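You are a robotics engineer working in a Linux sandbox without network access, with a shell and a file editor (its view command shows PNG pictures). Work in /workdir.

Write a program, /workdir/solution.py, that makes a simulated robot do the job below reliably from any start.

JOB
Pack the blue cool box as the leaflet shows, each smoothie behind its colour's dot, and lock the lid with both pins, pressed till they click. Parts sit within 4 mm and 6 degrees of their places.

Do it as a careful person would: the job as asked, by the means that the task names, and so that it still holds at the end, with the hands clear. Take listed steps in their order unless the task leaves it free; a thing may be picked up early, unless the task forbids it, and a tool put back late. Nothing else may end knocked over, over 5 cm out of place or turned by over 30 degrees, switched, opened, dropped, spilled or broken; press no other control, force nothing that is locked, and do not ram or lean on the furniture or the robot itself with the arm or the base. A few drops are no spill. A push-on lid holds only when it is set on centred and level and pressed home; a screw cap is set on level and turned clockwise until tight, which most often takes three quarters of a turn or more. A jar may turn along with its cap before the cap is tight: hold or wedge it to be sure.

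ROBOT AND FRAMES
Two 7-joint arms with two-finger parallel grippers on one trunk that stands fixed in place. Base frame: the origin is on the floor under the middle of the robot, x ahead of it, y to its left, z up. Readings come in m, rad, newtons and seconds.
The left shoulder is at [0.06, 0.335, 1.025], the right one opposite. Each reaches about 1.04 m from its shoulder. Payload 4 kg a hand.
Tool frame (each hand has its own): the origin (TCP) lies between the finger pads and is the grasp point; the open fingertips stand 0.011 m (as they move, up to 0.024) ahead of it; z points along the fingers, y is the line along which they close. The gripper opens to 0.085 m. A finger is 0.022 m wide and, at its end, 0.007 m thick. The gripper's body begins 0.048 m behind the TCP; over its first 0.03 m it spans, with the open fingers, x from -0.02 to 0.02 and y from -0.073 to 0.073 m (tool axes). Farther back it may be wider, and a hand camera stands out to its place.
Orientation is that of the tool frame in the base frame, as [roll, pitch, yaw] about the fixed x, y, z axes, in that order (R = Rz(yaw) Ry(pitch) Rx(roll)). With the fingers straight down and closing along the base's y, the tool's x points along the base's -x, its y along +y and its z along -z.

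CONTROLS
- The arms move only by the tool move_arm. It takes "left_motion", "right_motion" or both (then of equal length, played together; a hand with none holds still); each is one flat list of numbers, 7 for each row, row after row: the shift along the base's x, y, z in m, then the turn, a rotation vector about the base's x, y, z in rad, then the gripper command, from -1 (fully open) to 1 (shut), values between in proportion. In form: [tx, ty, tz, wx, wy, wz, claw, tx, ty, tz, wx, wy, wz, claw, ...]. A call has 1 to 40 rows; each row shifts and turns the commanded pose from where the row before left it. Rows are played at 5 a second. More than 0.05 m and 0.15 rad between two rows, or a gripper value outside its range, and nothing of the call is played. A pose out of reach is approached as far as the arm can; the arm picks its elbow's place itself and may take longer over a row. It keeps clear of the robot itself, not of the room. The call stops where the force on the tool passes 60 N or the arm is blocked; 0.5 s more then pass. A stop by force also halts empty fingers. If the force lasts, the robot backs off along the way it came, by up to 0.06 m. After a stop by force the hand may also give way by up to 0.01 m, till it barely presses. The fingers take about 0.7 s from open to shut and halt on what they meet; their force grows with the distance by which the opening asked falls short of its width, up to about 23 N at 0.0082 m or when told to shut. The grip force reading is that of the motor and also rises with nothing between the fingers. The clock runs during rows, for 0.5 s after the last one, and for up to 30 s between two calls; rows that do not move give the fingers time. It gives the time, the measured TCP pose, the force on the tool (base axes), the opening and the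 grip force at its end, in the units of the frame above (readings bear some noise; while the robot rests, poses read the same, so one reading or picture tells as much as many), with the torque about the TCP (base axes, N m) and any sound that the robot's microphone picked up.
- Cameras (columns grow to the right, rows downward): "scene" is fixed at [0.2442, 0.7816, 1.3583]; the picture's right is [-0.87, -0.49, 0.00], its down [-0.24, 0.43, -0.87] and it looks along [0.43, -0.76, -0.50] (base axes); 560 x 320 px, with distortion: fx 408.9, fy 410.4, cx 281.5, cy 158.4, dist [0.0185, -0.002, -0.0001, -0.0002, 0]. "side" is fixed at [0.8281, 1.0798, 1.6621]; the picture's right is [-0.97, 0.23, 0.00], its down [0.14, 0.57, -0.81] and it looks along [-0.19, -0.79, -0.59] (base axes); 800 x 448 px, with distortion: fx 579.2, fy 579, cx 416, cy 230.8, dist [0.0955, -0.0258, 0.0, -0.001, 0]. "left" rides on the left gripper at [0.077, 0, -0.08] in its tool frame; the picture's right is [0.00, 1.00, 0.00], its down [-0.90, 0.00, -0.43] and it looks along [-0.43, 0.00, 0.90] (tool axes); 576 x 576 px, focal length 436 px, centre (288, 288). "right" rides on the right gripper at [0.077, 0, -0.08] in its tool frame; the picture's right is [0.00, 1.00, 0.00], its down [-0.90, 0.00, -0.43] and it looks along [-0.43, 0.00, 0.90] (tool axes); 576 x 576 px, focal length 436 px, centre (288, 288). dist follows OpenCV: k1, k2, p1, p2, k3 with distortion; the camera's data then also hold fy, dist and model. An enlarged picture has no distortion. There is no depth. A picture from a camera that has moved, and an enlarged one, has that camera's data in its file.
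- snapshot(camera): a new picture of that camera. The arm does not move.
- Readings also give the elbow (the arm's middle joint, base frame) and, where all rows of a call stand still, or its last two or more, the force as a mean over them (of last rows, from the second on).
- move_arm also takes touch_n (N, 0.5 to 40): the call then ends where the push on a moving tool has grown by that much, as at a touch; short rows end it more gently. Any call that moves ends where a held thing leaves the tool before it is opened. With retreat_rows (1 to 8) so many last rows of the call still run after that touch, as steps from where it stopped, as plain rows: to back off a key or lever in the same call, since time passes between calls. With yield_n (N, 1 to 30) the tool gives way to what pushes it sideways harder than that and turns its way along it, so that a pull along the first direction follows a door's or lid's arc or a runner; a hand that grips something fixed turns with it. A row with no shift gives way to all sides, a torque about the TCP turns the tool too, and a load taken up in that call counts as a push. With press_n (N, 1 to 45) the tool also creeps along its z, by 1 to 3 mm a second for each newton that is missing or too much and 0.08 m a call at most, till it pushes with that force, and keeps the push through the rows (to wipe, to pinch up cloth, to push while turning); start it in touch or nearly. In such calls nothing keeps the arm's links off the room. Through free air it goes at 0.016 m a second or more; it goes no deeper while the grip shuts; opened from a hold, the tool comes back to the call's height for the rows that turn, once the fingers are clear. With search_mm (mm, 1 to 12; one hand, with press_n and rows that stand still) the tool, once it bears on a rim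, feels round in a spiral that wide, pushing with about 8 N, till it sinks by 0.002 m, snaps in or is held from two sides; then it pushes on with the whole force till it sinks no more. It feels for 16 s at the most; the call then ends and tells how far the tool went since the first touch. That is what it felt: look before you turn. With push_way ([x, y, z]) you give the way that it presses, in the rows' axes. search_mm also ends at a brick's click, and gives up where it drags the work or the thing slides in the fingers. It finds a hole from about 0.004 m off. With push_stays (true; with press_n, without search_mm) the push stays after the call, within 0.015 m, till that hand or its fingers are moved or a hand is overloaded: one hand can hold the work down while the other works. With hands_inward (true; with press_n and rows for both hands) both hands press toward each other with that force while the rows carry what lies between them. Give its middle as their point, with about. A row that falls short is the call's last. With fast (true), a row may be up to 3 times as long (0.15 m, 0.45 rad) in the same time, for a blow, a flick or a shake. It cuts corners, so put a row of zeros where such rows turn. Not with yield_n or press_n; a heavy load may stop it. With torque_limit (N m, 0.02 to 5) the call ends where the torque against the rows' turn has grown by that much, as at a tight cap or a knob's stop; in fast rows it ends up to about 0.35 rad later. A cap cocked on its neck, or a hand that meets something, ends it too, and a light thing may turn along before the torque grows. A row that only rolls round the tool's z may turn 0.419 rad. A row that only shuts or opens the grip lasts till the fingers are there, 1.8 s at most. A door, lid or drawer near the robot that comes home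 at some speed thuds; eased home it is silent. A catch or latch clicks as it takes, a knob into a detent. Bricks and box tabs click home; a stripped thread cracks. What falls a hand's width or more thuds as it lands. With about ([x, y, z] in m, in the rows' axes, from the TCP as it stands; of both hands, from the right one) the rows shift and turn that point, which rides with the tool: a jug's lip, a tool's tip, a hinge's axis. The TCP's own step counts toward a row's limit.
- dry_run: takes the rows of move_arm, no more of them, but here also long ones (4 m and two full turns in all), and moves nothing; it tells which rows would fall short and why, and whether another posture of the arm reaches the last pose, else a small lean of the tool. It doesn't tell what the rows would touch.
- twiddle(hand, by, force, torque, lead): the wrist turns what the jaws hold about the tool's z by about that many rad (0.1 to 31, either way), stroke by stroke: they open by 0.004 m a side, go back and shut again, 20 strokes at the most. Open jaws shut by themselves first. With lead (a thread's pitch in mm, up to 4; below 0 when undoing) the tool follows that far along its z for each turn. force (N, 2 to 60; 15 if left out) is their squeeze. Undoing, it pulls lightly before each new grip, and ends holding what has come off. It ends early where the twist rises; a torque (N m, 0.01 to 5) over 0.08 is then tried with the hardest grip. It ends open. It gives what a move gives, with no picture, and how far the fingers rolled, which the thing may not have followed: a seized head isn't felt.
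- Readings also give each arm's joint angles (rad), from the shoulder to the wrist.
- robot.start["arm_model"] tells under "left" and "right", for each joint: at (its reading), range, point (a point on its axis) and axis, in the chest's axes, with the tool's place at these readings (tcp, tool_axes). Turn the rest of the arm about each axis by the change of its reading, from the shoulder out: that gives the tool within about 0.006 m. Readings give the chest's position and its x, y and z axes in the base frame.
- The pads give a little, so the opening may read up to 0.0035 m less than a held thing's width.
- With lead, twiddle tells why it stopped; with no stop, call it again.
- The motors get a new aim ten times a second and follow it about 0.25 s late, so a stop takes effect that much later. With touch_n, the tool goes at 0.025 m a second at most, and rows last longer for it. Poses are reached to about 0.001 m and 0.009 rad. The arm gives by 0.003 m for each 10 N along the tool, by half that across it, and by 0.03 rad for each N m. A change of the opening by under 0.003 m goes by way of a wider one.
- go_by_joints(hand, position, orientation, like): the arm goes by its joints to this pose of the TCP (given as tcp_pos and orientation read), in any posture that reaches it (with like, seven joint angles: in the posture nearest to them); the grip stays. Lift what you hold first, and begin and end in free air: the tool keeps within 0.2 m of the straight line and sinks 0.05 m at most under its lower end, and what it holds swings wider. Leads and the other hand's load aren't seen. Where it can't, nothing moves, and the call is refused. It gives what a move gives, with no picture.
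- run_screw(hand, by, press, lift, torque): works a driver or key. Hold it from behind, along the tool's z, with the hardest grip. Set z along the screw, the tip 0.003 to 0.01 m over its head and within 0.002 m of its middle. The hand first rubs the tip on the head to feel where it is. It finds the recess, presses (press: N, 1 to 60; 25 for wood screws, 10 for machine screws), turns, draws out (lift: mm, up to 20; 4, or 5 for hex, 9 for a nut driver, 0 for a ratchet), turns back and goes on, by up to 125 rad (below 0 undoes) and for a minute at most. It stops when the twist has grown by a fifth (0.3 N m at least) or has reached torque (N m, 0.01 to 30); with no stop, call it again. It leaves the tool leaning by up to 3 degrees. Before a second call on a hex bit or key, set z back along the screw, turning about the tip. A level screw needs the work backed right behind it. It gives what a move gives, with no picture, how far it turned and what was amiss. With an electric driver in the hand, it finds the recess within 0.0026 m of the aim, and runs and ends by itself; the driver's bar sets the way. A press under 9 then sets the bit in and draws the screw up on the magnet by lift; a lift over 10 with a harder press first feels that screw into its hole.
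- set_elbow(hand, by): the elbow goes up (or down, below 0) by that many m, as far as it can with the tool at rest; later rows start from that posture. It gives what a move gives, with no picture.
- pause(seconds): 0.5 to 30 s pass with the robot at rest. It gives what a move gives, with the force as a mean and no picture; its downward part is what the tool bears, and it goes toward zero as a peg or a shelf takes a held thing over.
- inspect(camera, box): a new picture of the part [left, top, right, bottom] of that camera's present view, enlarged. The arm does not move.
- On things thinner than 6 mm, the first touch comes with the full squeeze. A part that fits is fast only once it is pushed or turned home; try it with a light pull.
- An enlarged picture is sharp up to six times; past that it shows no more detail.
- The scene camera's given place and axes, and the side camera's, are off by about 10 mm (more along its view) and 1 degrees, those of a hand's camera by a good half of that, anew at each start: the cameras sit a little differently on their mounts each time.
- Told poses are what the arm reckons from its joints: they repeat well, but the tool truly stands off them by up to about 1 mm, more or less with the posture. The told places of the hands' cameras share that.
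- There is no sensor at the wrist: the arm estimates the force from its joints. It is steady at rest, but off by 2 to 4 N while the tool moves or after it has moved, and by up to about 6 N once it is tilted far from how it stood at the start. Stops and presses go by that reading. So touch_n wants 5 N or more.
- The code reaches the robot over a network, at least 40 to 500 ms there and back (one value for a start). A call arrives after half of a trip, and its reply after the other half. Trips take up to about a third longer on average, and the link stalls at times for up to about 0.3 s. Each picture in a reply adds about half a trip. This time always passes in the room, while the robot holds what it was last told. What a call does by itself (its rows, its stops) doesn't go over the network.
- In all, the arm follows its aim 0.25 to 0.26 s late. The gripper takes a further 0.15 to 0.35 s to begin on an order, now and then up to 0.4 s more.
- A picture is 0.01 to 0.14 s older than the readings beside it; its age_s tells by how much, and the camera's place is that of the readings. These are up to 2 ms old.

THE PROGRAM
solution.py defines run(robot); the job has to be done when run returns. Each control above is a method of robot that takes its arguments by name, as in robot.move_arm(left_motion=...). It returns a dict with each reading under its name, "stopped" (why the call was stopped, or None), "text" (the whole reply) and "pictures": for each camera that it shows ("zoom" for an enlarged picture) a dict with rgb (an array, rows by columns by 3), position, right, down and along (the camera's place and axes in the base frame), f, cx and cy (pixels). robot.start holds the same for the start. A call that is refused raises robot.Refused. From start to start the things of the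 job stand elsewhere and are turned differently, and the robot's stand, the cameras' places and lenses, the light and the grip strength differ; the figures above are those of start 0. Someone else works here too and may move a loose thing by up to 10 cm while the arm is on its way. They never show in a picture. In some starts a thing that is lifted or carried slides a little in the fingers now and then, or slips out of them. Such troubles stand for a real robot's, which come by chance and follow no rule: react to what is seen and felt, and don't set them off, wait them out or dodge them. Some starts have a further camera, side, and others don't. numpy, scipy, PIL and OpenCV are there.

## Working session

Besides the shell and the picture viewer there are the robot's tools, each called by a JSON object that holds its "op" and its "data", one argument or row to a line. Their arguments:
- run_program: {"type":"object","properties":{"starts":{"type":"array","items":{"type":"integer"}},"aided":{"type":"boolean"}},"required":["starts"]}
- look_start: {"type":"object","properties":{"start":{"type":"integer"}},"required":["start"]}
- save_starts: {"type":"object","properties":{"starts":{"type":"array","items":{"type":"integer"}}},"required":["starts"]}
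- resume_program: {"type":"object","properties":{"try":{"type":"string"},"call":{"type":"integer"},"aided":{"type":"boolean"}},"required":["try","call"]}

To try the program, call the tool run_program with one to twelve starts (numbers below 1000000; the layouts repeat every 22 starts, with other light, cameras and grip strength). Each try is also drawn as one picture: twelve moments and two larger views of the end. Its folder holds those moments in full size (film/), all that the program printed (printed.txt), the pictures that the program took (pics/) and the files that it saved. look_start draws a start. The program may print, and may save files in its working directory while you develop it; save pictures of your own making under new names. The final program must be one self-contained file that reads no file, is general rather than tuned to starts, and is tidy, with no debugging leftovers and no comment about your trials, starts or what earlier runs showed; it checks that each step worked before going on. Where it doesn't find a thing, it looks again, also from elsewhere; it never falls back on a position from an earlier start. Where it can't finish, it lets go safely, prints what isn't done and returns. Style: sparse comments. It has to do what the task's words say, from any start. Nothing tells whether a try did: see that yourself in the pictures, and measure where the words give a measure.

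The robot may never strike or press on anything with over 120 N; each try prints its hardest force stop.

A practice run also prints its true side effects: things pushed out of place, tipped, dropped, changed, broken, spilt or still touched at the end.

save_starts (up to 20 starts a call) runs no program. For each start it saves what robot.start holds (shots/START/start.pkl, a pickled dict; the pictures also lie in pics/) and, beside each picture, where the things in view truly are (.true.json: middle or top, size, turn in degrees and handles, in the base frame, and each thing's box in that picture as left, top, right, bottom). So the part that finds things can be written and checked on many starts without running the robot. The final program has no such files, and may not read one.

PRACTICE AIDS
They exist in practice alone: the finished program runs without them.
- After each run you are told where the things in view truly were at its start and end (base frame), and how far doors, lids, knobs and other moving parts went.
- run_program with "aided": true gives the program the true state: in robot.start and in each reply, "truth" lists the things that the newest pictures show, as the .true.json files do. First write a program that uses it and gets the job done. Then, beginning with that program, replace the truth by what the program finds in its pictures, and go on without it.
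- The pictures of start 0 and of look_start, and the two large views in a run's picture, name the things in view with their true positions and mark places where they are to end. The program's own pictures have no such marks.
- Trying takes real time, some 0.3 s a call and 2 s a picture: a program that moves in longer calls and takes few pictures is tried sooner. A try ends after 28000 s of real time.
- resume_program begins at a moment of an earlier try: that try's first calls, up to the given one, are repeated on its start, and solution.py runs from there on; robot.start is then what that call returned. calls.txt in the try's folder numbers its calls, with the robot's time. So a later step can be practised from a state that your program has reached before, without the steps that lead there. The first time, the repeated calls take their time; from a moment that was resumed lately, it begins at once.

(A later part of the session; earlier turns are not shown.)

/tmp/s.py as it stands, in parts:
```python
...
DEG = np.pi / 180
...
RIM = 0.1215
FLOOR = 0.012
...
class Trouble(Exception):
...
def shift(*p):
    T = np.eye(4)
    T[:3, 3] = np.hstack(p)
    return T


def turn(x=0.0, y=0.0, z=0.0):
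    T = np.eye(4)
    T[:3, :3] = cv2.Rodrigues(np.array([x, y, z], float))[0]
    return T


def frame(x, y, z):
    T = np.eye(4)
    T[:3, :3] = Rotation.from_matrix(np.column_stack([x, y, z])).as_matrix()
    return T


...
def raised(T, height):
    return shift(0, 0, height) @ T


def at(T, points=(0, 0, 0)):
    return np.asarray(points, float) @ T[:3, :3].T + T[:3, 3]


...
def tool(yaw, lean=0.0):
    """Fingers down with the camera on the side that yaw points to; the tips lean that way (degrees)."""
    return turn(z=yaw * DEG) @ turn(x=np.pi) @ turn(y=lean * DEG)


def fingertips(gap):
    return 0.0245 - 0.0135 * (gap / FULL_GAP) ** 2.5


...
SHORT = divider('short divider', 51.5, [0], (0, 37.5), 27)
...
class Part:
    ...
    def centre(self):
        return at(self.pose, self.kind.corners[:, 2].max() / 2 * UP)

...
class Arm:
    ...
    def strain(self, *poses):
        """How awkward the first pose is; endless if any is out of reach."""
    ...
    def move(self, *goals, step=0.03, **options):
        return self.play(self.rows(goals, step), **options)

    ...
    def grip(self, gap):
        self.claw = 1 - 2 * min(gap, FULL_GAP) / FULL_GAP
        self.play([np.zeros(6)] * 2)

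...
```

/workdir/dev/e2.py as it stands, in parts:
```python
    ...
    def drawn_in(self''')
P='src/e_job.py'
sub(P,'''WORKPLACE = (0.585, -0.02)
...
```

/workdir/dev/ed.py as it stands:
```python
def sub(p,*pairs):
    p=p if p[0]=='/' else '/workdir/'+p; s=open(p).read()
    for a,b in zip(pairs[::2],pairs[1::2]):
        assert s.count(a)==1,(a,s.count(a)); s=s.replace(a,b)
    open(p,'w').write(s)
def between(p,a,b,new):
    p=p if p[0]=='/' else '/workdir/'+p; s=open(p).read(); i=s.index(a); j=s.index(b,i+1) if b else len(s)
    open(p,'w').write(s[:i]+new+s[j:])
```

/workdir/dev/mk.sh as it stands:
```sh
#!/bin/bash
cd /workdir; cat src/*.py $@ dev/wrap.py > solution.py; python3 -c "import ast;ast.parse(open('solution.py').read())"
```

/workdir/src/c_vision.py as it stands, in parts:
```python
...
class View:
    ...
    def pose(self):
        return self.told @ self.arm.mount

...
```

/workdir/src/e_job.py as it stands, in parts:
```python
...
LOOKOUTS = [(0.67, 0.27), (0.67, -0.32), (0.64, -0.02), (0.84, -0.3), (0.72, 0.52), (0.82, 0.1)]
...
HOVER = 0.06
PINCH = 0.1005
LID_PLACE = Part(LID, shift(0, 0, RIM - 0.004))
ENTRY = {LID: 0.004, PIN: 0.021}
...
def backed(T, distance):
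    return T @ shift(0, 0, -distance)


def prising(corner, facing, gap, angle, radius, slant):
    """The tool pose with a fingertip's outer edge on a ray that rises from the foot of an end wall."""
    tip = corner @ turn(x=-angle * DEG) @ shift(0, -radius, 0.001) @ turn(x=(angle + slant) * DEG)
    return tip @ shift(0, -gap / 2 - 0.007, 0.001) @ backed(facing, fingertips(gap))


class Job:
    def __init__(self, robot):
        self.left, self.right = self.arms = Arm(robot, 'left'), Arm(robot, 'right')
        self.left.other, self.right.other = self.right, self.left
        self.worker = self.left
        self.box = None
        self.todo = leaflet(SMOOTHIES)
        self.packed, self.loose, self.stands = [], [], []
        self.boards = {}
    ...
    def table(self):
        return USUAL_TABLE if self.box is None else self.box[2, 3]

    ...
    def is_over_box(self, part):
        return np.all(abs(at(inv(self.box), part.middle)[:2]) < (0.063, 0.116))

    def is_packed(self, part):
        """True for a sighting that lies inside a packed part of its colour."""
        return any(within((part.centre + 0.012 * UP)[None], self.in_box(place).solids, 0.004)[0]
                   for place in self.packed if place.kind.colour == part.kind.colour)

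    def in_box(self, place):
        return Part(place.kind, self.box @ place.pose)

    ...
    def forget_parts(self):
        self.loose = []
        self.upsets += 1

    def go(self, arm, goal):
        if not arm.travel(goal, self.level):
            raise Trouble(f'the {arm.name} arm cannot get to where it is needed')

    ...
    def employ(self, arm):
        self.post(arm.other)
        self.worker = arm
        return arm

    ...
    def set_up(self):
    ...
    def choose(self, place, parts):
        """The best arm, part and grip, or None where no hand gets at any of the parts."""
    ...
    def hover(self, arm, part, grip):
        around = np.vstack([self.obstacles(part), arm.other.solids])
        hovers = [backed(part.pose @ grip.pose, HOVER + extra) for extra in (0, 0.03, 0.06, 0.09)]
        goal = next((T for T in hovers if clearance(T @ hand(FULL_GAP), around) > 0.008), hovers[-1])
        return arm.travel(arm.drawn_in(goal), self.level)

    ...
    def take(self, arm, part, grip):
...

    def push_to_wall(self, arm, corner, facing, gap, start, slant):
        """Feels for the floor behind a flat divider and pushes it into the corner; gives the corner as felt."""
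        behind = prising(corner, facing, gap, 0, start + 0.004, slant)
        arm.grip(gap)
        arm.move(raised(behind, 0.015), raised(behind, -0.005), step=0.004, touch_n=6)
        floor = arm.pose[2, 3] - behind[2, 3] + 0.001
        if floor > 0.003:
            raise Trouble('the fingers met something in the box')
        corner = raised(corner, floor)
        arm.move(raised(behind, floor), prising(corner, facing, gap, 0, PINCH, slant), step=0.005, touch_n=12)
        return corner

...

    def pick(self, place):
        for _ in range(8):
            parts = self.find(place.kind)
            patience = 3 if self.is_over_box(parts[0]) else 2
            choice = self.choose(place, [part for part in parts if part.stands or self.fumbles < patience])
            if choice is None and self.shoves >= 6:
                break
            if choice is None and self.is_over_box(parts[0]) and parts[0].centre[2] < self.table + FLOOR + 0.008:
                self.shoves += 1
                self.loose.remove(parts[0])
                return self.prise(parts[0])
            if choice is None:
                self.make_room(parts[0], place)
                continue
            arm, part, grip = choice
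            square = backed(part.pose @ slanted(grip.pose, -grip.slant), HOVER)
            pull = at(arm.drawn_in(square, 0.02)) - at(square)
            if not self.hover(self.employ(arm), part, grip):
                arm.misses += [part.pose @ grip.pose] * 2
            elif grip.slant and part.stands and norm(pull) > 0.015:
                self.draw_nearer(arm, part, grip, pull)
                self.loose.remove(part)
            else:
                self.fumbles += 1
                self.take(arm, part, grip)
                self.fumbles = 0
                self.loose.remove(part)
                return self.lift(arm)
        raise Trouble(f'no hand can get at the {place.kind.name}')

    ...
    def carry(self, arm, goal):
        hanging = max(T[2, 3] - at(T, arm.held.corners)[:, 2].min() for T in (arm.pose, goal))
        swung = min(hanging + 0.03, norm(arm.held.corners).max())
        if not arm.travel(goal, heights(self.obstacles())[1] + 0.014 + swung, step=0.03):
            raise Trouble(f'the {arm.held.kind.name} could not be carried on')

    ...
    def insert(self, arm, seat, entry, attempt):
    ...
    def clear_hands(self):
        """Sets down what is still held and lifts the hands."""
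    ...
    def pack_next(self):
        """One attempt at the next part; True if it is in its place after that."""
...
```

```bash
cd /workdir && python3 - <<'EOF'
import sys; sys.path.insert(0,'dev')
from ed import *
between('src/e_job.py','def prising(','class Job:','''def prising(corner, facing, gap, angle, slant, clear=0.0):
    """The tool pose with a fingertip at the end of a short divider that rises by the angle from the corner."""
    tip = corner @ turn(x=-angle * DEG) @ shift(0, -0.1005 - clear, 0.001) @ turn(x=(angle + slant) * DEG)
    return tip @ shift(0, -gap / 2 - 0.007, 0.001) @ backed(facing, fingertips(gap))


''')
between('src/e_job.py','    def push_to_wall(','    def pick(','''    def unpack(self):
        """Takes the last part out again and sets it down on the open table."""
        choice = self.choose(self.packed[-1], [self.in_box(self.packed[-1])], )
        
    def push_to_wall(self, arm, corner, facing, gap, slant, clear):
        """Feels for the floor behind a flat divider and pushes it into the corner; gives the corner as felt."""
        behind = prising(corner, facing, gap, 0, slant, clear)
        arm.grip(gap)
        arm.move(raised(behind, 0.015), raised(behind, -0.005), step=0.004, touch_n=6)
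        floor = arm.pose[2, 3] - behind[2, 3] + 0.001
        if floor > 0.003:
            raise Trouble('the fingers met something in the box')
        corner = raised(corner, floor)
        arm.move(raised(behind, floor), prising(corner, facing, gap, 0, slant), step=0.005, touch_n=14)
        return corner

    def prise(self, part):
        """Tips a short divider up from the floor of the box against an end wall, and catches it as it falls back."""
        arm = self.employ(self.right if at(inv(self.box), part.centre)[1] > 0 else self.left)
        end, gap = turn(z=np.pi * (arm is self.left)), 0.044
        corner, facing = self.box @ end @ shift(0, 0.108, FLOOR), end @ shift(0.015, 0, 0) @ tool(0, 7)
        clear = -at(inv(corner), part.corners)[:, 1].min() - 0.096
        self.go(arm, raised(prising(corner, facing, 0, 0, -9, clear), RIM))
        corner = self.push_to_wall(arm, corner, facing, 0, -9, clear)
        arm.move(prising(corner, facing, gap, 5, -2, 0.012))
        corner = self.push_to_wall(arm, corner, facing, gap, -2, 0.013)
        arm.move(*(prising(corner, facing, gap, angle, 0.56 * angle - 2) for angle in range(0, 76, 3)),
                 prising(corner, facing, gap, 74, 50, 0.011), touch_n=20)
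        arm.move(prising(corner, facing, gap, 68, 40, -0.008), step=0.004, touch_n=10)
        arm.grip(0)
        if not 0.0012 < arm.gap < 0.008:
            raise Trouble(f'the fingers did not get the {part.kind.name}')
        flat = shift(0, -0.0515, 0) @ frame(*np.round((inv(corner) @ part.pose)[:3, :3]).T) @ shift(-part.kind.middle)
        held = inv(arm.pose) @ corner @ turn(x=-50 * DEG) @ flat
        arm.held, arm.origin = Part(part.kind, shift(0, -held[1, 3], 0) @ held), None
        arm.move(backed(arm.pose, HOVER), step=0.015)

''')
sub('src/e_job.py',"PINCH = 0.1005\n","")
between('src/e_job.py','    def unpack(','    def push_to_wall(','''    def unpack(self):
        """Takes the last part out again and sets it down on the open table."""
        self.todo.insert(0, self.packed.pop())
        choice = self.choose(self.todo[0], [self.in_box(self.todo[0])])
        if choice and self.hover(self.employ(choice[0]), *choice[1:]):
            self.take(*choice)
            self.worker.origin = None
        raise Trouble(f'the packed {self.todo[0].kind.name} was in the way')

''')
sub('src/e_job.py','''            if choice is None and self.is_over_box(parts[0]) and parts[0].centre[2] < self.table + FLOOR + 0.008:
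                self.shoves += 1
                self.loose.remove(parts[0])
                return self.prise(parts[0])
''','''            if choice is None and self.is_flat_in_box(parts[0]):
                if self.packed:
                    self.unpack()
                if abs(parts[0].pose[1, 1]) > 0.7:
                    self.loose.remove(parts[0])
                    return self.prise(parts[0])
''','''    def is_packed(self, part):''','''    def is_flat_in_box(self, part):
        return part.kind is SHORT and self.is_over_box(part) and part.centre[2] < self.table + FLOOR + 0.009

    def is_packed(self, part):''')
EOF
ls dev; cat dev/inj*.py | head -60; cat dev/wrap.py | head -70
```

```text
a.png
b.png
base.py
cal.pkl
col.pkl
collect1.py
collect2.py
drop.py
e1.py
e2.py
e3.py
e4.py
ed.py
env.py
ev.sh
fit1.py
g.sh
hand.py
m.png
m.py
mk.sh
mont.py
mp.py
p1.py
p2.py
res.py
s2.sh
sm.sh
summ.py
t1.py
t10.py
t11.py
t12.py
t13.py
t14.py
t15.py
t16.py
t17.py
t18.py
t19.py
t2.py
t20.py
t21.py
t22.py
t23.py
t24.py
t25.py
t26.py
t27.py
t28.py
t29.py
t3.py
t30.py
t31.py
t4.py
t5.py
t6.py
t7.py
t8.py
t9.py
truth.py
u.py
v2.py
v3.py
vis.py
white.pkl
wrap.py
x0.npy

import pickle as _pk, traceback as _tb, time as _tm, sys as _sys
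KINDS={'short divider':SHORT,'long divider':LONG,'ice pack':ICE,'cool box lid':LID,'locking pin':PIN,**{k.name+' bottle':k for k in SMOOTHIES}}
np.set_printoptions(suppress=True,linewidth=200)
NOTES=[]; _R=[None]; HOOK=globals().get('HOOK')
def _centre(p): return at(p.pose,(p.kind.corners.min(0)+p.kind.corners.max(0))/2-(.002*UP if p.kind is LID else 0))
def _err(p):
    s=f"{p.kind.name} {np.round(_centre(p),3)} tilt {tilt(p.pose)/DEG:.1f} yaw {heading(p.pose)/DEG:.1f}"
    c=[t for tr in _R[0].truths[::-1] for t in tr if KINDS.get(t['name']) is p.kind]
    if not c: return s
    t=min(c,key=lambda t:norm(t['centre']-_centre(p)))
    return s+f" | err {np.round((_centre(p)-t['centre'])*1000,1)} true tilt {t['tilt']} yaw {t['yaw']}"
def _where():
    f=_sys._getframe(2); out=[]
    while f:
        if isinstance(f.f_locals.get('self'),Job) and f.f_code.co_name not in('do','_do','pack_next','<genexpr>','next_place','bring','pick','looks','go','employ','<listcomp>','looks_down','w'): out.append(f.f_code.co_name)
        f=f.f_back
    return '/'.join(out[::-1])
class _Log:
    def __init__(s, robot):
        s._r=robot; s.start=robot.start; s.Refused=robot.Refused; s.log=[]; s.n=0; s.last=robot.start; s.truths=[]; s.job=None
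    def __getattr__(s,name):
        f=getattr(s._r,name)
        def call(**kw):
            tag=_where()
            r=HOOK(s,name,kw,tag) if HOOK else None
            r=r or f(**kw); s.n+=1
            if name in('snapshot','inspect'):
                s.truths=(s.truths+[r.get('truth') or []])[-3:]
                pic=list(r['pictures'].values())[0]
                s.log.append(dict(n=s.n,tag=tag,cam=kw['camera'],pic={k:v for k,v in pic.items() if k!='rgb'},read={k:v for k,v in s.last.items() if k not in('pictures','arm_model','truth','text')},truth=r.get('truth')))
                print(f'   #{s.n} pic{len(s.log)-1} {kw["camera"]} {tag}')
            elif name=='dry_run':
                if 'fall short' in r['text']: print(f'   #{s.n} DRY {tag}',r['text'][:300])
            else:
                s.last=r
                h='left' if 'left_motion' in kw or kw.get('hand')=='left' else 'right'
                extra=[l[:170] for l in r['text'].split('\n') if not l.startswith(('left_','right_','chest','time','hardest','stops so')) and 'joints allow' not in l]
                print(f'   #{s.n} {h[0]} {tag} t',r['time'],r[h+'_tcp_pos'],r[h+'_orientation'],'F',r[h+'_wrist_force'],'gap',r[h+'_finger_gap'],{k:v for k,v in kw.items() if 'motion' not in k} or '',extra or '')
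            return r
        return call
def _idx(views): return [v.idx for v in views]
def _patch(owner,name,after):
    f=owner[name] if isinstance(owner,dict) else getattr(owner,name)
    def w(*a,**k):
        r=f(*a,**k); after(r,*a,**k); return r
    owner.__setitem__(name,w) if isinstance(owner,dict) else setattr(owner,name,w)
def _a_look(r,arm,*a): r.idx=len(_R[0].log)-1
def _a_cal(r,arm,s,play):
    print('CAL',arm.name,np.round(at(arm.mount)*1000,1),np.round(rotvec(arm.mount)*1000,1),None if r is None else (np.round(at(r)*1000,1),round(heading(r)/DEG,2)),arm.white,[t['centre'] for tr in _R[0].truths for t in tr if t['name']=='blue cool box'][-1:])
    NOTES.append(('calin',arm.name,[(b,_idx(v)) for b,v in s],play))
    if r is not None: NOTES.extend([('cal',arm.name,arm.mount,r),('white',arm.name,arm.white)])
_depth=[0]
def _a_track(r,views,guesses,reach):
    if _depth[0]: return
    tag=_where()
    NOTES.append(('track',tag,_idx(views),[(getattr(getattr(g.edges,'__self__',None),'name','box'),*g[1:]) for g in guesses],reach,[tuple(m[:2]) for m in r]))
    for g,(pose,share,_) in zip(guesses,r):
        k=getattr(g.edges,'__self__',None); d=inv(g.pivot)@pose@inv(g.pose)@g.pivot
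        print(' TRACK',tag,_idx(views),f'share {share:.2f} moved',np.round(at(d)*1000,1),np.round(rotvec(d)/DEG,1),_err(Part(k,pose)) if k else f'box {np.round(at(pose),4)}')
_fp=find_parts
def find_parts(kinds,views,centre,known,fallen):
    _depth[0]=1; t=_tm.process_time(); r=_fp(kinds,views,centre,known,fallen); _depth[0]=0
    NOTES.append(('find',[k.name for k in kinds],_idx(views),centre,known,fallen,[(p.kind.name,p.pose) for p in r]))
    print('FIND',_idx(views),'fallen' if fallen else 'upright',f'{_tm.process_time()-t:.1f}s')
    for p in r: print(' FOUND',_err(p))
    return r
_lk=likeliest
def likeliest(views,guess,changes,reach):
    d=_depth[0]; _depth[0]=1; r=_lk(views,guess,changes,reach); _depth[0]=dcat: 'dev/inj*.py': No such file or directory
```

```bash
cd /workdir && tail -2 runs/023_start2051/calls.txt && cat > dev/res2.py <<'EOF'

def _do(self):
    self.set_up()
    self.todo=self.todo[:2]; LOOKOUTS[:]=[(0.67,0.27),(0.64,-0.02),(0.82,0.1)]
    for _ in range(BEFORE): self.pack_next()
    self.pick(self.todo[0]); arm=self.worker
    goal=min((self.box@DROP@R@inv(arm.held.pose) for R in SHORT.turns),key=lambda T:arm.strain(raised(T,.1)))
    self.carry(arm,raised(goal,.08)); arm.move(goal,step=.01); arm.held=None; arm.grip(.05); self.clear_hands(); self.forget_parts()
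    print('INJECTED')
    while self.todo:
        if not any(self.pack_next() for _ in range(5)): return print('SKIPPED')
Job.do=_do
EOF
echo "BEFORE=1;DROP=shift(0.02,0.04,0.075)@turn(y=-25*DEG)" > dev/p3.py; dev/mk.sh dev/p3.py dev/res2.py
```

```text
233 355.4 s snapshot
234 355.5 s inspect
```

{"op": "run_program", "data": {
  "starts": [3,7],
  "aided": true
}}

```text
start 3: the program ran to its end; ended at 633 s after 366 calls; force stops 0; side effects: none; picture: runs/024_start3/film.png
truly, at the start (base frame, m): blue cool box middle [0.784, 0.002, 0.801], turned -95.0 degrees; short divider middle [0.608, 0.361, 0.785], turned -91.0 degrees; short divider middle [0.604, 0.225, 0.785], turned -91.0 degrees; long divider middle [0.561, 0.294, 0.785], turned -91.0 degrees; ice pack middle [0.659, 0.359, 0.799], turned -1.0 degrees; ice pack middle [0.655, 0.224, 0.799], turned -1.0 degrees; green smoothie bottle middle [0.588, -0.224, 0.799], turned -93.0 degrees; green smoothie bottle middle [0.673, -0.228, 0.799], turned -93.0 degrees; yellow smoothie bottle middle [0.584, -0.309, 0.799], turned -93.0 degrees; yellow smoothie bottle middle [0.669, -0.313, 0.799], turned -93.0 degrees; purple smoothie bottle middle [0.58, -0.394, 0.799], turned -93.0 degrees; purple smoothie bottle middle [0.665, -0.397, 0.799], turned -93.0 degrees; cool box lid middle [0.789, 0.288, 0.772], turned -91.0 degrees; locking pin middle [0.772, -0.26, 0.766], turned -93.0 degrees; locking pin middle [0.768, -0.33, 0.766], turned -93.0 degrees; yellow packing board middle [0.707, 0.29, 0.751], turned -91.0 degrees
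truly, at the end (base frame, m): blue cool box middle [0.588, -0.02, 0.801], turned -90.0 degrees; short divider middle [0.592, 0.02, 0.754], turned 94.0 degrees; short divider middle [0.589, -0.046, 0.79], turned 0.0 degrees; long divider middle [0.804, -0.002, 0.741], turned 37.0 degrees; ice pack middle [0.656, 0.367, 0.799], turned 0.0 degrees; ice pack middle [0.656, 0.231, 0.799], turned 0.0 degrees; green smoothie bottle middle [0.588, -0.224, 0.799], turned -93.0 degrees; green smoothie bottle middle [0.673, -0.228, 0.799], turned -93.0 degrees; yellow smoothie bottle middle [0.584, -0.309, 0.799], turned -93.0 degrees; yellow smoothie bottle middle [0.669, -0.313, 0.799], turned -93.0 degrees; purple smoothie bottle middle [0.58, -0.394, 0.799], turned -93.0 degrees; purple smoothie bottle middle [0.665, -0.397, 0.799], turned -93.0 degrees; cool box lid middle [0.788, 0.299, 0.772], turned -90.0 degrees; locking pin middle [0.772, -0.26, 0.766], turned -93.0 degrees; locking pin middle [0.768, -0.33, 0.766], turned -93.0 degrees; yellow packing board middle [0.706, 0.299, 0.751], turned -90.0 degrees
                                                                                                                                                                                                                                                                                                                                                                                                                                                                                                                                                                                                                                                                                                                                                                                                                                                                                                                                                                                                                                                                                                                                                                                                                                                                                                                      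                                                                                                                                                                                                                                                                                                                                                                                                                                                                                                                                                                                                                                                                                                                                                                                                                                                                                                                                                                                                                                                                                                                                                                                                                                                                          end

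start 7: the program ran to its end; ended at 164 s after 101 calls; force stops 0; side effects: none; picture: runs/024_start7/film.png
truly, at the start (base frame, m): blue cool box middle [0.752, -0.015, 0.801], turned -113.0 degrees; short divider middle [0.593, 0.361, 0.785], turned -89.0 degrees; short divider middle [0.595, 0.225, 0.785], turned -89.0 degrees; long divider middle [0.549, 0.292, 0.785], turned -89.0 degrees; ice pack middle [0.644, 0.362, 0.799], turned 1.0 degrees; ice pack middle [0.646, 0.226, 0.799], turned 1.0 degrees; green smoothie bottle middle [0.601, -0.242, 0.799], turned -87.0 degrees; green smoothie bottle middle [0.686, -0.238, 0.799], turned -87.0 degrees; yellow smoothie bottle middle [0.605, -0.327, 0.799], turned -87.0 degrees; yellow smoothie bottle middle [0.69, -0.323, 0.799], turned -87.0 degrees; purple smoothie bottle middle [0.609, -0.412, 0.799], turned -87.0 degrees; purple smoothie bottle middle [0.694, -0.408, 0.799], turned -87.0 degrees; cool box lid middle [0.777, 0.297, 0.772], turned -89.0 degrees; locking pin middle [0.787, -0.261, 0.766], turned -87.0 degrees; locking pin middle [0.791, -0.331, 0.766], turned -87.0 degrees; yellow packing board middle [0.695, 0.295, 0.751], turned -89.0 degrees
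truly, at the end (base frame, m): blue cool box middle [0.587, -0.018, 0.801], turned -90.0 degrees; short divider middle [0.587, 0.017, 0.776], turned -180.0 degrees; short divider middle [0.587, -0.045, 0.79], turned 0.0 degrees; long divider middle [0.549, 0.292, 0.785], turned -89.0 degrees; ice pack middle [0.644, 0.362, 0.799], turned 1.0 degrees; ice pack middle [0.646, 0.226, 0.799], turned 1.0 degrees; green smoothie bottle middle [0.601, -0.242, 0.799], turned -87.0 degrees; green smoothie bottle middle [0.686, -0.238, 0.799], turned -87.0 degrees; yellow smoothie bottle middle [0.605, -0.327, 0.799], turned -87.0 degrees; yellow smoothie bottle middle [0.69, -0.323, 0.799], turned -87.0 degrees; purple smoothie bottle middle [0.609, -0.412, 0.799], turned -87.0 degrees; purple smoothie bottle middle [0.694, -0.408, 0.799], turned -87.0 degrees; cool box lid middle [0.777, 0.297, 0.772], turned -89.0 degrees; locking pin middle [0.787, -0.261, 0.766], turned -87.0 degrees; locking pin middle [0.791, -0.331, 0.766], turned -87.0 degrees; yellow packing board middle [0.695, 0.295, 0.751], turned -89.0 degrees
                                                                                                                                                                                                                                                                                                                                                                                                                                                                                                                                                                                                                                                                                                                                                                                                                                                                                                                                                                                                                                                                                                                                                                                                                                                                                                                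                                                                                                                                                                                                                                                                                                                                                                                                                                                                                                                                                                                                                                                                                                                                                                                                                                                                                                                                                                                                                                                                                                                                                                                                                                                                                end
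```

```bash
cd /workdir && for r in 024_start3 024_start7; do echo == $r; grep -a "prise\|looking again\|FOUND\|measure\|SEATED\|INJ\|NO GRIP\|CHOSE\|CHOOSE\|SKIP" runs/$r/printed.txt | grep -av " pic" | cut -c1-190 | head -56; done
```

```text
== 024_start3
 FOUND short divider [0.604 0.225 0.784] tilt 3.1 yaw -1.6 | err [-0.4  0.2 -1.3] true tilt 3 yaw -91.0
 FOUND short divider [0.607 0.361 0.784] tilt 3.1 yaw 178.6 | err [-0.8 -0.2 -1.3] true tilt 3 yaw -91.0
 FOUND short divider [0.56  0.269 0.784] tilt 3.5 yaw -1.4 | err [-44.5  43.8  -0.8] true tilt 3 yaw -91.0
 TRACK line_up/measure [19, 20] share 0.89 moved [ 6.5  0.6 -1.6] [ 0.1  0.1 -0.2] short divider [ 0.595 -0.046  0.917] tilt 0.2 yaw 90.8 | err [-1.8  0.  -0.5] true tilt 0 yaw 1.0
 TRACK line_up/measure [19, 20] share 0.90 moved [-1.2  0.4 -1.3] [ 0.   0.  -0.1] box [ 0.5871 -0.0191  0.7392]
SEATED short divider True
INJECTED
 FOUND short divider [0.562 0.32  0.785] tilt 2.7 yaw -1.5 | err [-29.4 298.6  31. ] true tilt 90 yaw 94.0
 TRACK line_up/measure [29, 30] share 0.52 moved [-4.9  0.   1.4] [ 0.2  0.5 -0. ] short divider [0.582 0.008 0.911] tilt 0.4 yaw -89.6 | err [ -6.9  53.3 120.9] true tilt 0 yaw 0.0
 TRACK line_up/measure [29, 30] share 0.80 moved [-0.1 -0.3 -0.3] [ 0.  0. -0.] box [ 0.5871 -0.0194  0.7389]
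 TRACK line_up/measure [31, 32] share 0.51 moved [-0.5  0.1 -1.3] [ 0.1 -2.6 -0. ] short divider [0.585 0.007 0.915] tilt 2.3 yaw -90.1 | err [ -4.   51.5 124.6] true tilt 0 yaw 0.0
 TRACK line_up/measure [31, 32] share 0.81 moved [-0.2  0.3  0.1] [0. 0. 0.] box [ 0.5869 -0.0192  0.739 ]
   #138 l insert t 233.3 [0.6016, 0.0076, 0.9227] [3.129, 0.049, 0.014] F [0.0, 0.8, -0.6] gap 0.0029 {'press_n': 9, 'search_mm': 3, 'push_way': [0, 0, -1]} ['the left tool went since the fi
 TRACK line_up/measure [33, 34] share 0.55 moved [-3.5 -0.2  0.8] [0.2 0.  0. ] short divider [0.584 0.008 0.915] tilt 8.6 yaw -89.9 | err [ -4.7  52.7 124.5] true tilt 0 yaw 0.0
 TRACK line_up/measure [33, 34] share 0.82 moved [-0.1  0.2  0.2] [ 0.  0. -0.] box [ 0.5868 -0.019   0.7392]
 TRACK line_up/measure [35, 36] share 0.64 moved [-0.   0.5 -0.4] [-0.  0. -0.] short divider [0.586 0.007 0.913] tilt 0.3 yaw -89.6 | err [ -2.6  52.3 122.9] true tilt 0 yaw 0.0
 TRACK line_up/measure [35, 36] share 0.87 moved [ 0.4 -0.1 -0. ] [ 0.  0. -0.] box [ 0.5872 -0.0191  0.7392]
 TRACK line_up/measure [37, 38] share 0.60 moved [-1.2 -0.1  1. ] [ 0.1 -0.1  0. ] short divider [0.583 0.008 0.916] tilt 14.9 yaw -89.7 | err [ -5.1  52.6 126.3] true tilt 0 yaw 0.0
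 TRACK line_up/measure [37, 38] share 0.91 moved [-0.9  0.3  0.1] [0.  0.  0.4] box [ 0.5862 -0.0188  0.7393]
 TRACK line_up/measure [39, 40] share 0.71 moved [-0.8  0.2 -0.5] [-0.   0.2  0.1] short divider [0.585 0.008 0.912] tilt 0.1 yaw -89.4 | err [ -2.9  52.7 122. ] true tilt 0 yaw 0.0
 TRACK line_up/measure [39, 40] share 0.85 moved [-0.4 -0.4 -0.1] [ 0.  0. -0.] box [ 0.5858 -0.0191  0.7392]
 TRACK line_up/measure [41, 42] share 0.70 moved [-2.5 -0.1  0.1] [-0.1 -0.1 -0. ] short divider [0.581 0.008 0.917] tilt 13.7 yaw -89.2 | err [ -5.7  52.5 126.5] true tilt 0 yaw 1.0
 TRACK line_up/measure [41, 42] share 0.90 moved [-0.9  0.8  0.1] [0.  0.  0.4] box [ 0.5849 -0.0183  0.7393]
 TRACK hand_over/measure_aloft/measure [43, 44] share 0.74 moved [ 1.1  0.3 -1.9] [-0.1 -0.  -0.1] short divider [ 0.746 -0.02   0.98 ] tilt 13.6 yaw -89.2 | err [158.8  24.7 190.3] true til
 TRACK hand_over/measure_aloft/measure [47, 48] share 0.71 moved [ 4.3 -0.5  2.3] [ 0.   0.5 -0.4] short divider [ 0.746 -0.02   0.977] tilt 65.8 yaw -28.4 | err [159.3  25.2 187.2] true til
the short divider does not go in; looking again.
SEATED short divider False
 FOUND short divider [0.763 0.036 0.741] tilt 90.6 yaw -76.3 | err [174.3  14.2 -12.9] true tilt 90 yaw 94.0
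   #232 l hand_over/carry t 391.6 [0.765, 0.0486, 0.9154] [-3.142, -0.272, 0.244] F [0.4, 0.5, 1.0] gap 0.02  ['heard: thud', 'stopped in row 8 (left hand): the held thing left the tool; the
the short divider slipped out of the left hand; looking again.
SEATED short divider False
 FOUND short divider [0.757 0.016 0.74 ] tilt 90.5 yaw -90.3 | err [170.4  -5.7 -14. ] true tilt 90 yaw 95.0
   #261 l hand_over/carry t 443.4 [0.727, 0.0027, 0.9862] [-3.131, -0.274, -0.007] F [-0.3, 1.7, 0.1] gap 0.0357  ['heard: thud, thud', 'stopped in row 10 (left hand): the held thing left th
the short divider slipped out of the left hand; looking again.
SEATED short divider False
 FOUND short divider [0.855 0.094 0.74 ] tilt 89.6 yaw 80.5 | err [268.3  72.1 -14.1] true tilt 90 yaw 95.0
NO GRIP short divider [0.855 0.094 0.74 ] tilt 89.6 yaw 80.5 | err [268.3  72.1 -14.1] true tilt 90 yaw 95.0
 FOUND short divider [0.803 0.103 0.741] tilt 87.3 yaw 80.6 | err [210.8  82.6 -13.3] true tilt 90 yaw 94.0
the fingers did not get the short divider; looking again.
SEATED short divider False
 FOUND short divider [0.806 0.106 0.74 ] tilt 89.7 yaw 90.1 | err [214.3  85.9 -14. ] true tilt 90 yaw 94.0
 TRACK hand_over/measure_aloft/measure [88, 89] share 0.82 moved [-1.1 -0.1  6.5] [-0.1 -0.3 -0.4] short divider [ 0.743 -0.017  0.966] tilt 89.8 yaw 90.5 | err [153.7  28.6 176.4] true tilt
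   #356 l hand_over t 620.9 [0.753, -0.0039, 1.0069] [-2.466, 0.686, 3.012] F [-1.1, 1.9, 0.6] gap 0.0371  ['heard: thud, thud', 'stopped in row 25 (left hand): the held thing left the tool;
the short divider slipped out of the left hand; looking again.
SEATED short divider False
SKIPPED
== 024_start7
 FOUND short divider [0.595 0.224 0.784] tilt 3.2 yaw -178.9 | err [ 0.1 -0.6 -1.3] true tilt 3 yaw -89.0
 FOUND short divider [0.593 0.36  0.784] tilt 2.8 yaw 0.9 | err [-0.1 -0.7 -1.1] true tilt 3 yaw -89.0
 FOUND short divider [0.549 0.266 0.784] tilt 3.1 yaw 1.1 | err [-45.6  41.3  -0.5] true tilt 3 yaw -89.0
 TRACK line_up/measure [19, 20] share 0.77 moved [-0.5  0.6 -0.5] [ 0.2  0.  -0.2] short divider [ 0.586 -0.045  0.915] tilt 0.3 yaw -89.6 | err [ 0.8 -0.8 -1.1] true tilt 0 yaw 0.0
 TRACK line_up/measure [19, 20] share 0.89 moved [-0.1 -0.9 -1.6] [ 0.   0.  -0.1] box [ 0.5873 -0.0192  0.7393]
SEATED short divider True
```

```bash
cd /workdir && tail -c 4000 runs/024_start7/printed.txt | tr -s ' ' | cut -c1-220 | tail -9; python3 - <<'EOF'
import sys; sys.path.insert(0,'dev')
from ed import *
sub('dev/res2.py',"    self.todo=self.todo[:2]; LOOKOUTS[:]=[(0.67,0.27),(0.64,-0.02),(0.82,0.1)]\n","","while self.todo:","while len(self.packed)<2:","    self.carry(arm,raised(goal,.08)); arm.move(goal,step=.01); arm.held=None;","    with suppress(Trouble): self.carry(arm,raised(goal,.08)); arm.move(goal,step=.01)\n    arm.held=None;")
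EOF
dev/mk.sh dev/p3.py dev/res2.py
```

```text
 #95 l take/reach_for t 150.5 [0.5978, 0.3589, 0.8703] [-3.093, 0.005, 1.588] F [1.6, -1.7, 0.7] gap 0.0164 
 #96 l take/reach_for t 152.9 [0.5952, 0.3587, 0.8263] [-3.093, 0.005, 1.588] F [1.5, -1.0, 0.8] gap 0.0164 {'touch_n': 8} 
 #97 l take t 154.7 [0.5949, 0.3588, 0.8263] [-3.091, 0.005, 1.588] F [-0.3, -1.4, -0.1] gap 0.0028 
 #99 l carry t 161.3 [0.5742, 0.0207, 0.9653] [-2.709, 0.005, -1.564] F [0.8, -1.3, 0.1] gap 0.0 
 #100 l clear_hands t 163.3 [0.5745, 0.0209, 0.9664] [-2.709, 0.005, -1.564] F [0.2, -0.1, 0.3] gap 0.0853 
 #101 r clear_hands t 164.3 [0.4193, -0.2561, 1.1196] [3.142, 0.522, -2.182] F [1.7, 1.6, -0.3] gap 0.0853 
Stopped: the short divider slipped out of the left hand. Not done: short divider.
CPU 6.192244025000001
 end
```

{"op": "run_program", "data": {
  "starts": [3,7],
  "aided": true
}}

```text
start 3: the program ran to its end; ended at 1748 s after 655 calls; force stops 0; side effects: none; picture: runs/025_start3/film.png
truly, at the start (base frame, m): blue cool box middle [0.784, 0.002, 0.801], turned -95.0 degrees; short divider middle [0.608, 0.361, 0.785], turned -91.0 degrees; short divider middle [0.604, 0.225, 0.785], turned -91.0 degrees; long divider middle [0.561, 0.294, 0.785], turned -91.0 degrees; ice pack middle [0.659, 0.359, 0.799], turned -1.0 degrees; ice pack middle [0.655, 0.224, 0.799], turned -1.0 degrees; green smoothie bottle middle [0.588, -0.224, 0.799], turned -93.0 degrees; green smoothie bottle middle [0.673, -0.228, 0.799], turned -93.0 degrees; yellow smoothie bottle middle [0.584, -0.309, 0.799], turned -93.0 degrees; yellow smoothie bottle middle [0.669, -0.313, 0.799], turned -93.0 degrees; purple smoothie bottle middle [0.58, -0.394, 0.799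], turned -93.0 degrees; purple smoothie bottle middle [0.665, -0.397, 0.799], turned -93.0 degrees; cool box lid middle [0.789, 0.288, 0.772], turned -91.0 degrees; locking pin middle [0.772, -0.26, 0.766], turned -93.0 degrees; locking pin middle [0.768, -0.33, 0.766], turned -93.0 degrees; yellow packing board middle [0.707, 0.29, 0.751], turned -91.0 degrees
truly, at the end (base frame, m): blue cool box middle [0.589, -0.019, 0.801], turned -90.0 degrees; short divider middle [0.59, -0.045, 0.79], turned 0.0 degrees; short divider middle [0.769, -0.069, 0.741], turned 103.0 degrees; long divider middle [0.561, 0.294, 0.785], turned -91.0 degrees; ice pack middle [0.659, 0.359, 0.799], turned -1.0 degrees; ice pack middle [0.655, 0.224, 0.799], turned -1.0 degrees; green smoothie bottle middle [0.588, -0.224, 0.799], turned -93.0 degrees; green smoothie bottle middle [0.673, -0.228, 0.799], turned -93.0 degrees; yellow smoothie bottle middle [0.584, -0.309, 0.799], turned -93.0 degrees; yellow smoothie bottle middle [0.669, -0.313, 0.799], turned -93.0 degrees; purple smoothie bottle middle [0.58, -0.394, 0.799], turned -93.0 degrees; purple smoothie bottle middle [0.665, -0.397, 0.799], turned -93.0 degrees; cool box lid middle [0.789, 0.288, 0.772], turned -91.0 degrees; locking pin middle [0.772, -0.26, 0.766], turned -93.0 degrees; locking pin middle [0.768, -0.33, 0.766], turned -93.0 degrees; yellow packing board middle [0.707, 0.29, 0.751], turned -91.0 degrees
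                                                                                                                                                                                                                                                                                                                                                                                                                                                                                                                                                                                                                                                                                                                                                                                                                                                                                                                                                                                                                                                                                                                                                                                                                                                                                                                                                                                                                                                                                                                                                                                                                                                                                                                                                                                                                                                                                                                                                                                                                                                                                                                                                                                                                                                                                                                                                                                                                                                                                                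                                                                                                end

start 7: the program ran to its end; ended at 1560 s after 553 calls; force stops 0; side effects: none; picture: runs/025_start7/film.png
truly, at the start (base frame, m): blue cool box middle [0.752, -0.015, 0.801], turned -113.0 degrees; short divider middle [0.593, 0.361, 0.785], turned -89.0 degrees; short divider middle [0.595, 0.225, 0.785], turned -89.0 degrees; long divider middle [0.549, 0.292, 0.785], turned -89.0 degrees; ice pack middle [0.644, 0.362, 0.799], turned 1.0 degrees; ice pack middle [0.646, 0.226, 0.799], turned 1.0 degrees; green smoothie bottle middle [0.601, -0.242, 0.799], turned -87.0 degrees; green smoothie bottle middle [0.686, -0.238, 0.799], turned -87.0 degrees; yellow smoothie bottle middle [0.605, -0.327, 0.799], turned -87.0 degrees; yellow smoothie bottle middle [0.69, -0.323, 0.799], turned -87.0 degrees; purple smoothie bottle middle [0.609, -0.412, 0.799], turned -87.0 degrees; purple smoothie bottle middle [0.694, -0.408, 0.799], turned -87.0 degrees; cool box lid middle [0.777, 0.297, 0.772], turned -89.0 degrees; locking pin middle [0.787, -0.261, 0.766], turned -87.0 degrees; locking pin middle [0.791, -0.331, 0.766], turned -87.0 degrees; yellow packing board middle [0.695, 0.295, 0.751], turned -89.0 degrees
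truly, at the end (base frame, m): blue cool box middle [0.742, -0.021, 0.801], turned -90.0 degrees; short divider middle [0.742, -0.048, 0.79], turned 0.0 degrees; short divider middle [0.911, 0.02, 0.741], turned 104.0 degrees; long divider middle [0.549, 0.292, 0.785], turned -89.0 degrees; ice pack middle [0.644, 0.362, 0.799], turned 1.0 degrees; ice pack middle [0.646, 0.226, 0.799], turned 1.0 degrees; green smoothie bottle middle [0.601, -0.242, 0.799], turned -87.0 degrees; green smoothie bottle middle [0.686, -0.238, 0.799], turned -87.0 degrees; yellow smoothie bottle middle [0.605, -0.327, 0.799], turned -87.0 degrees; yellow smoothie bottle middle [0.69, -0.323, 0.799], turned -87.0 degrees; purple smoothie bottle middle [0.609, -0.412, 0.799], turned -87.0 degrees; purple smoothie bottle middle [0.694, -0.408, 0.799], turned -87.0 degrees; cool box lid middle [0.777, 0.297, 0.772], turned -89.0 degrees; locking pin middle [0.787, -0.261, 0.766], turned -87.0 degrees; locking pin middle [0.791, -0.331, 0.766], turned -87.0 degrees; yellow packing board middle [0.695, 0.295, 0.751], turned -89.0 degrees
                                                                                                                                                                                                                                                                                                                                                                                                                                                                                                                                                                                                                                                                                                                                                                                                                                                                                                                                                                                                                                                                                                                                                                                                                                                                                                                  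                                                                                                                                                                                                                                                                                                                                                                                                                                                                                                                                                                                                                                                                                                                                                                                                                                                                                                                                                                                                                                                                                                                                                                                                                                                                              end
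```

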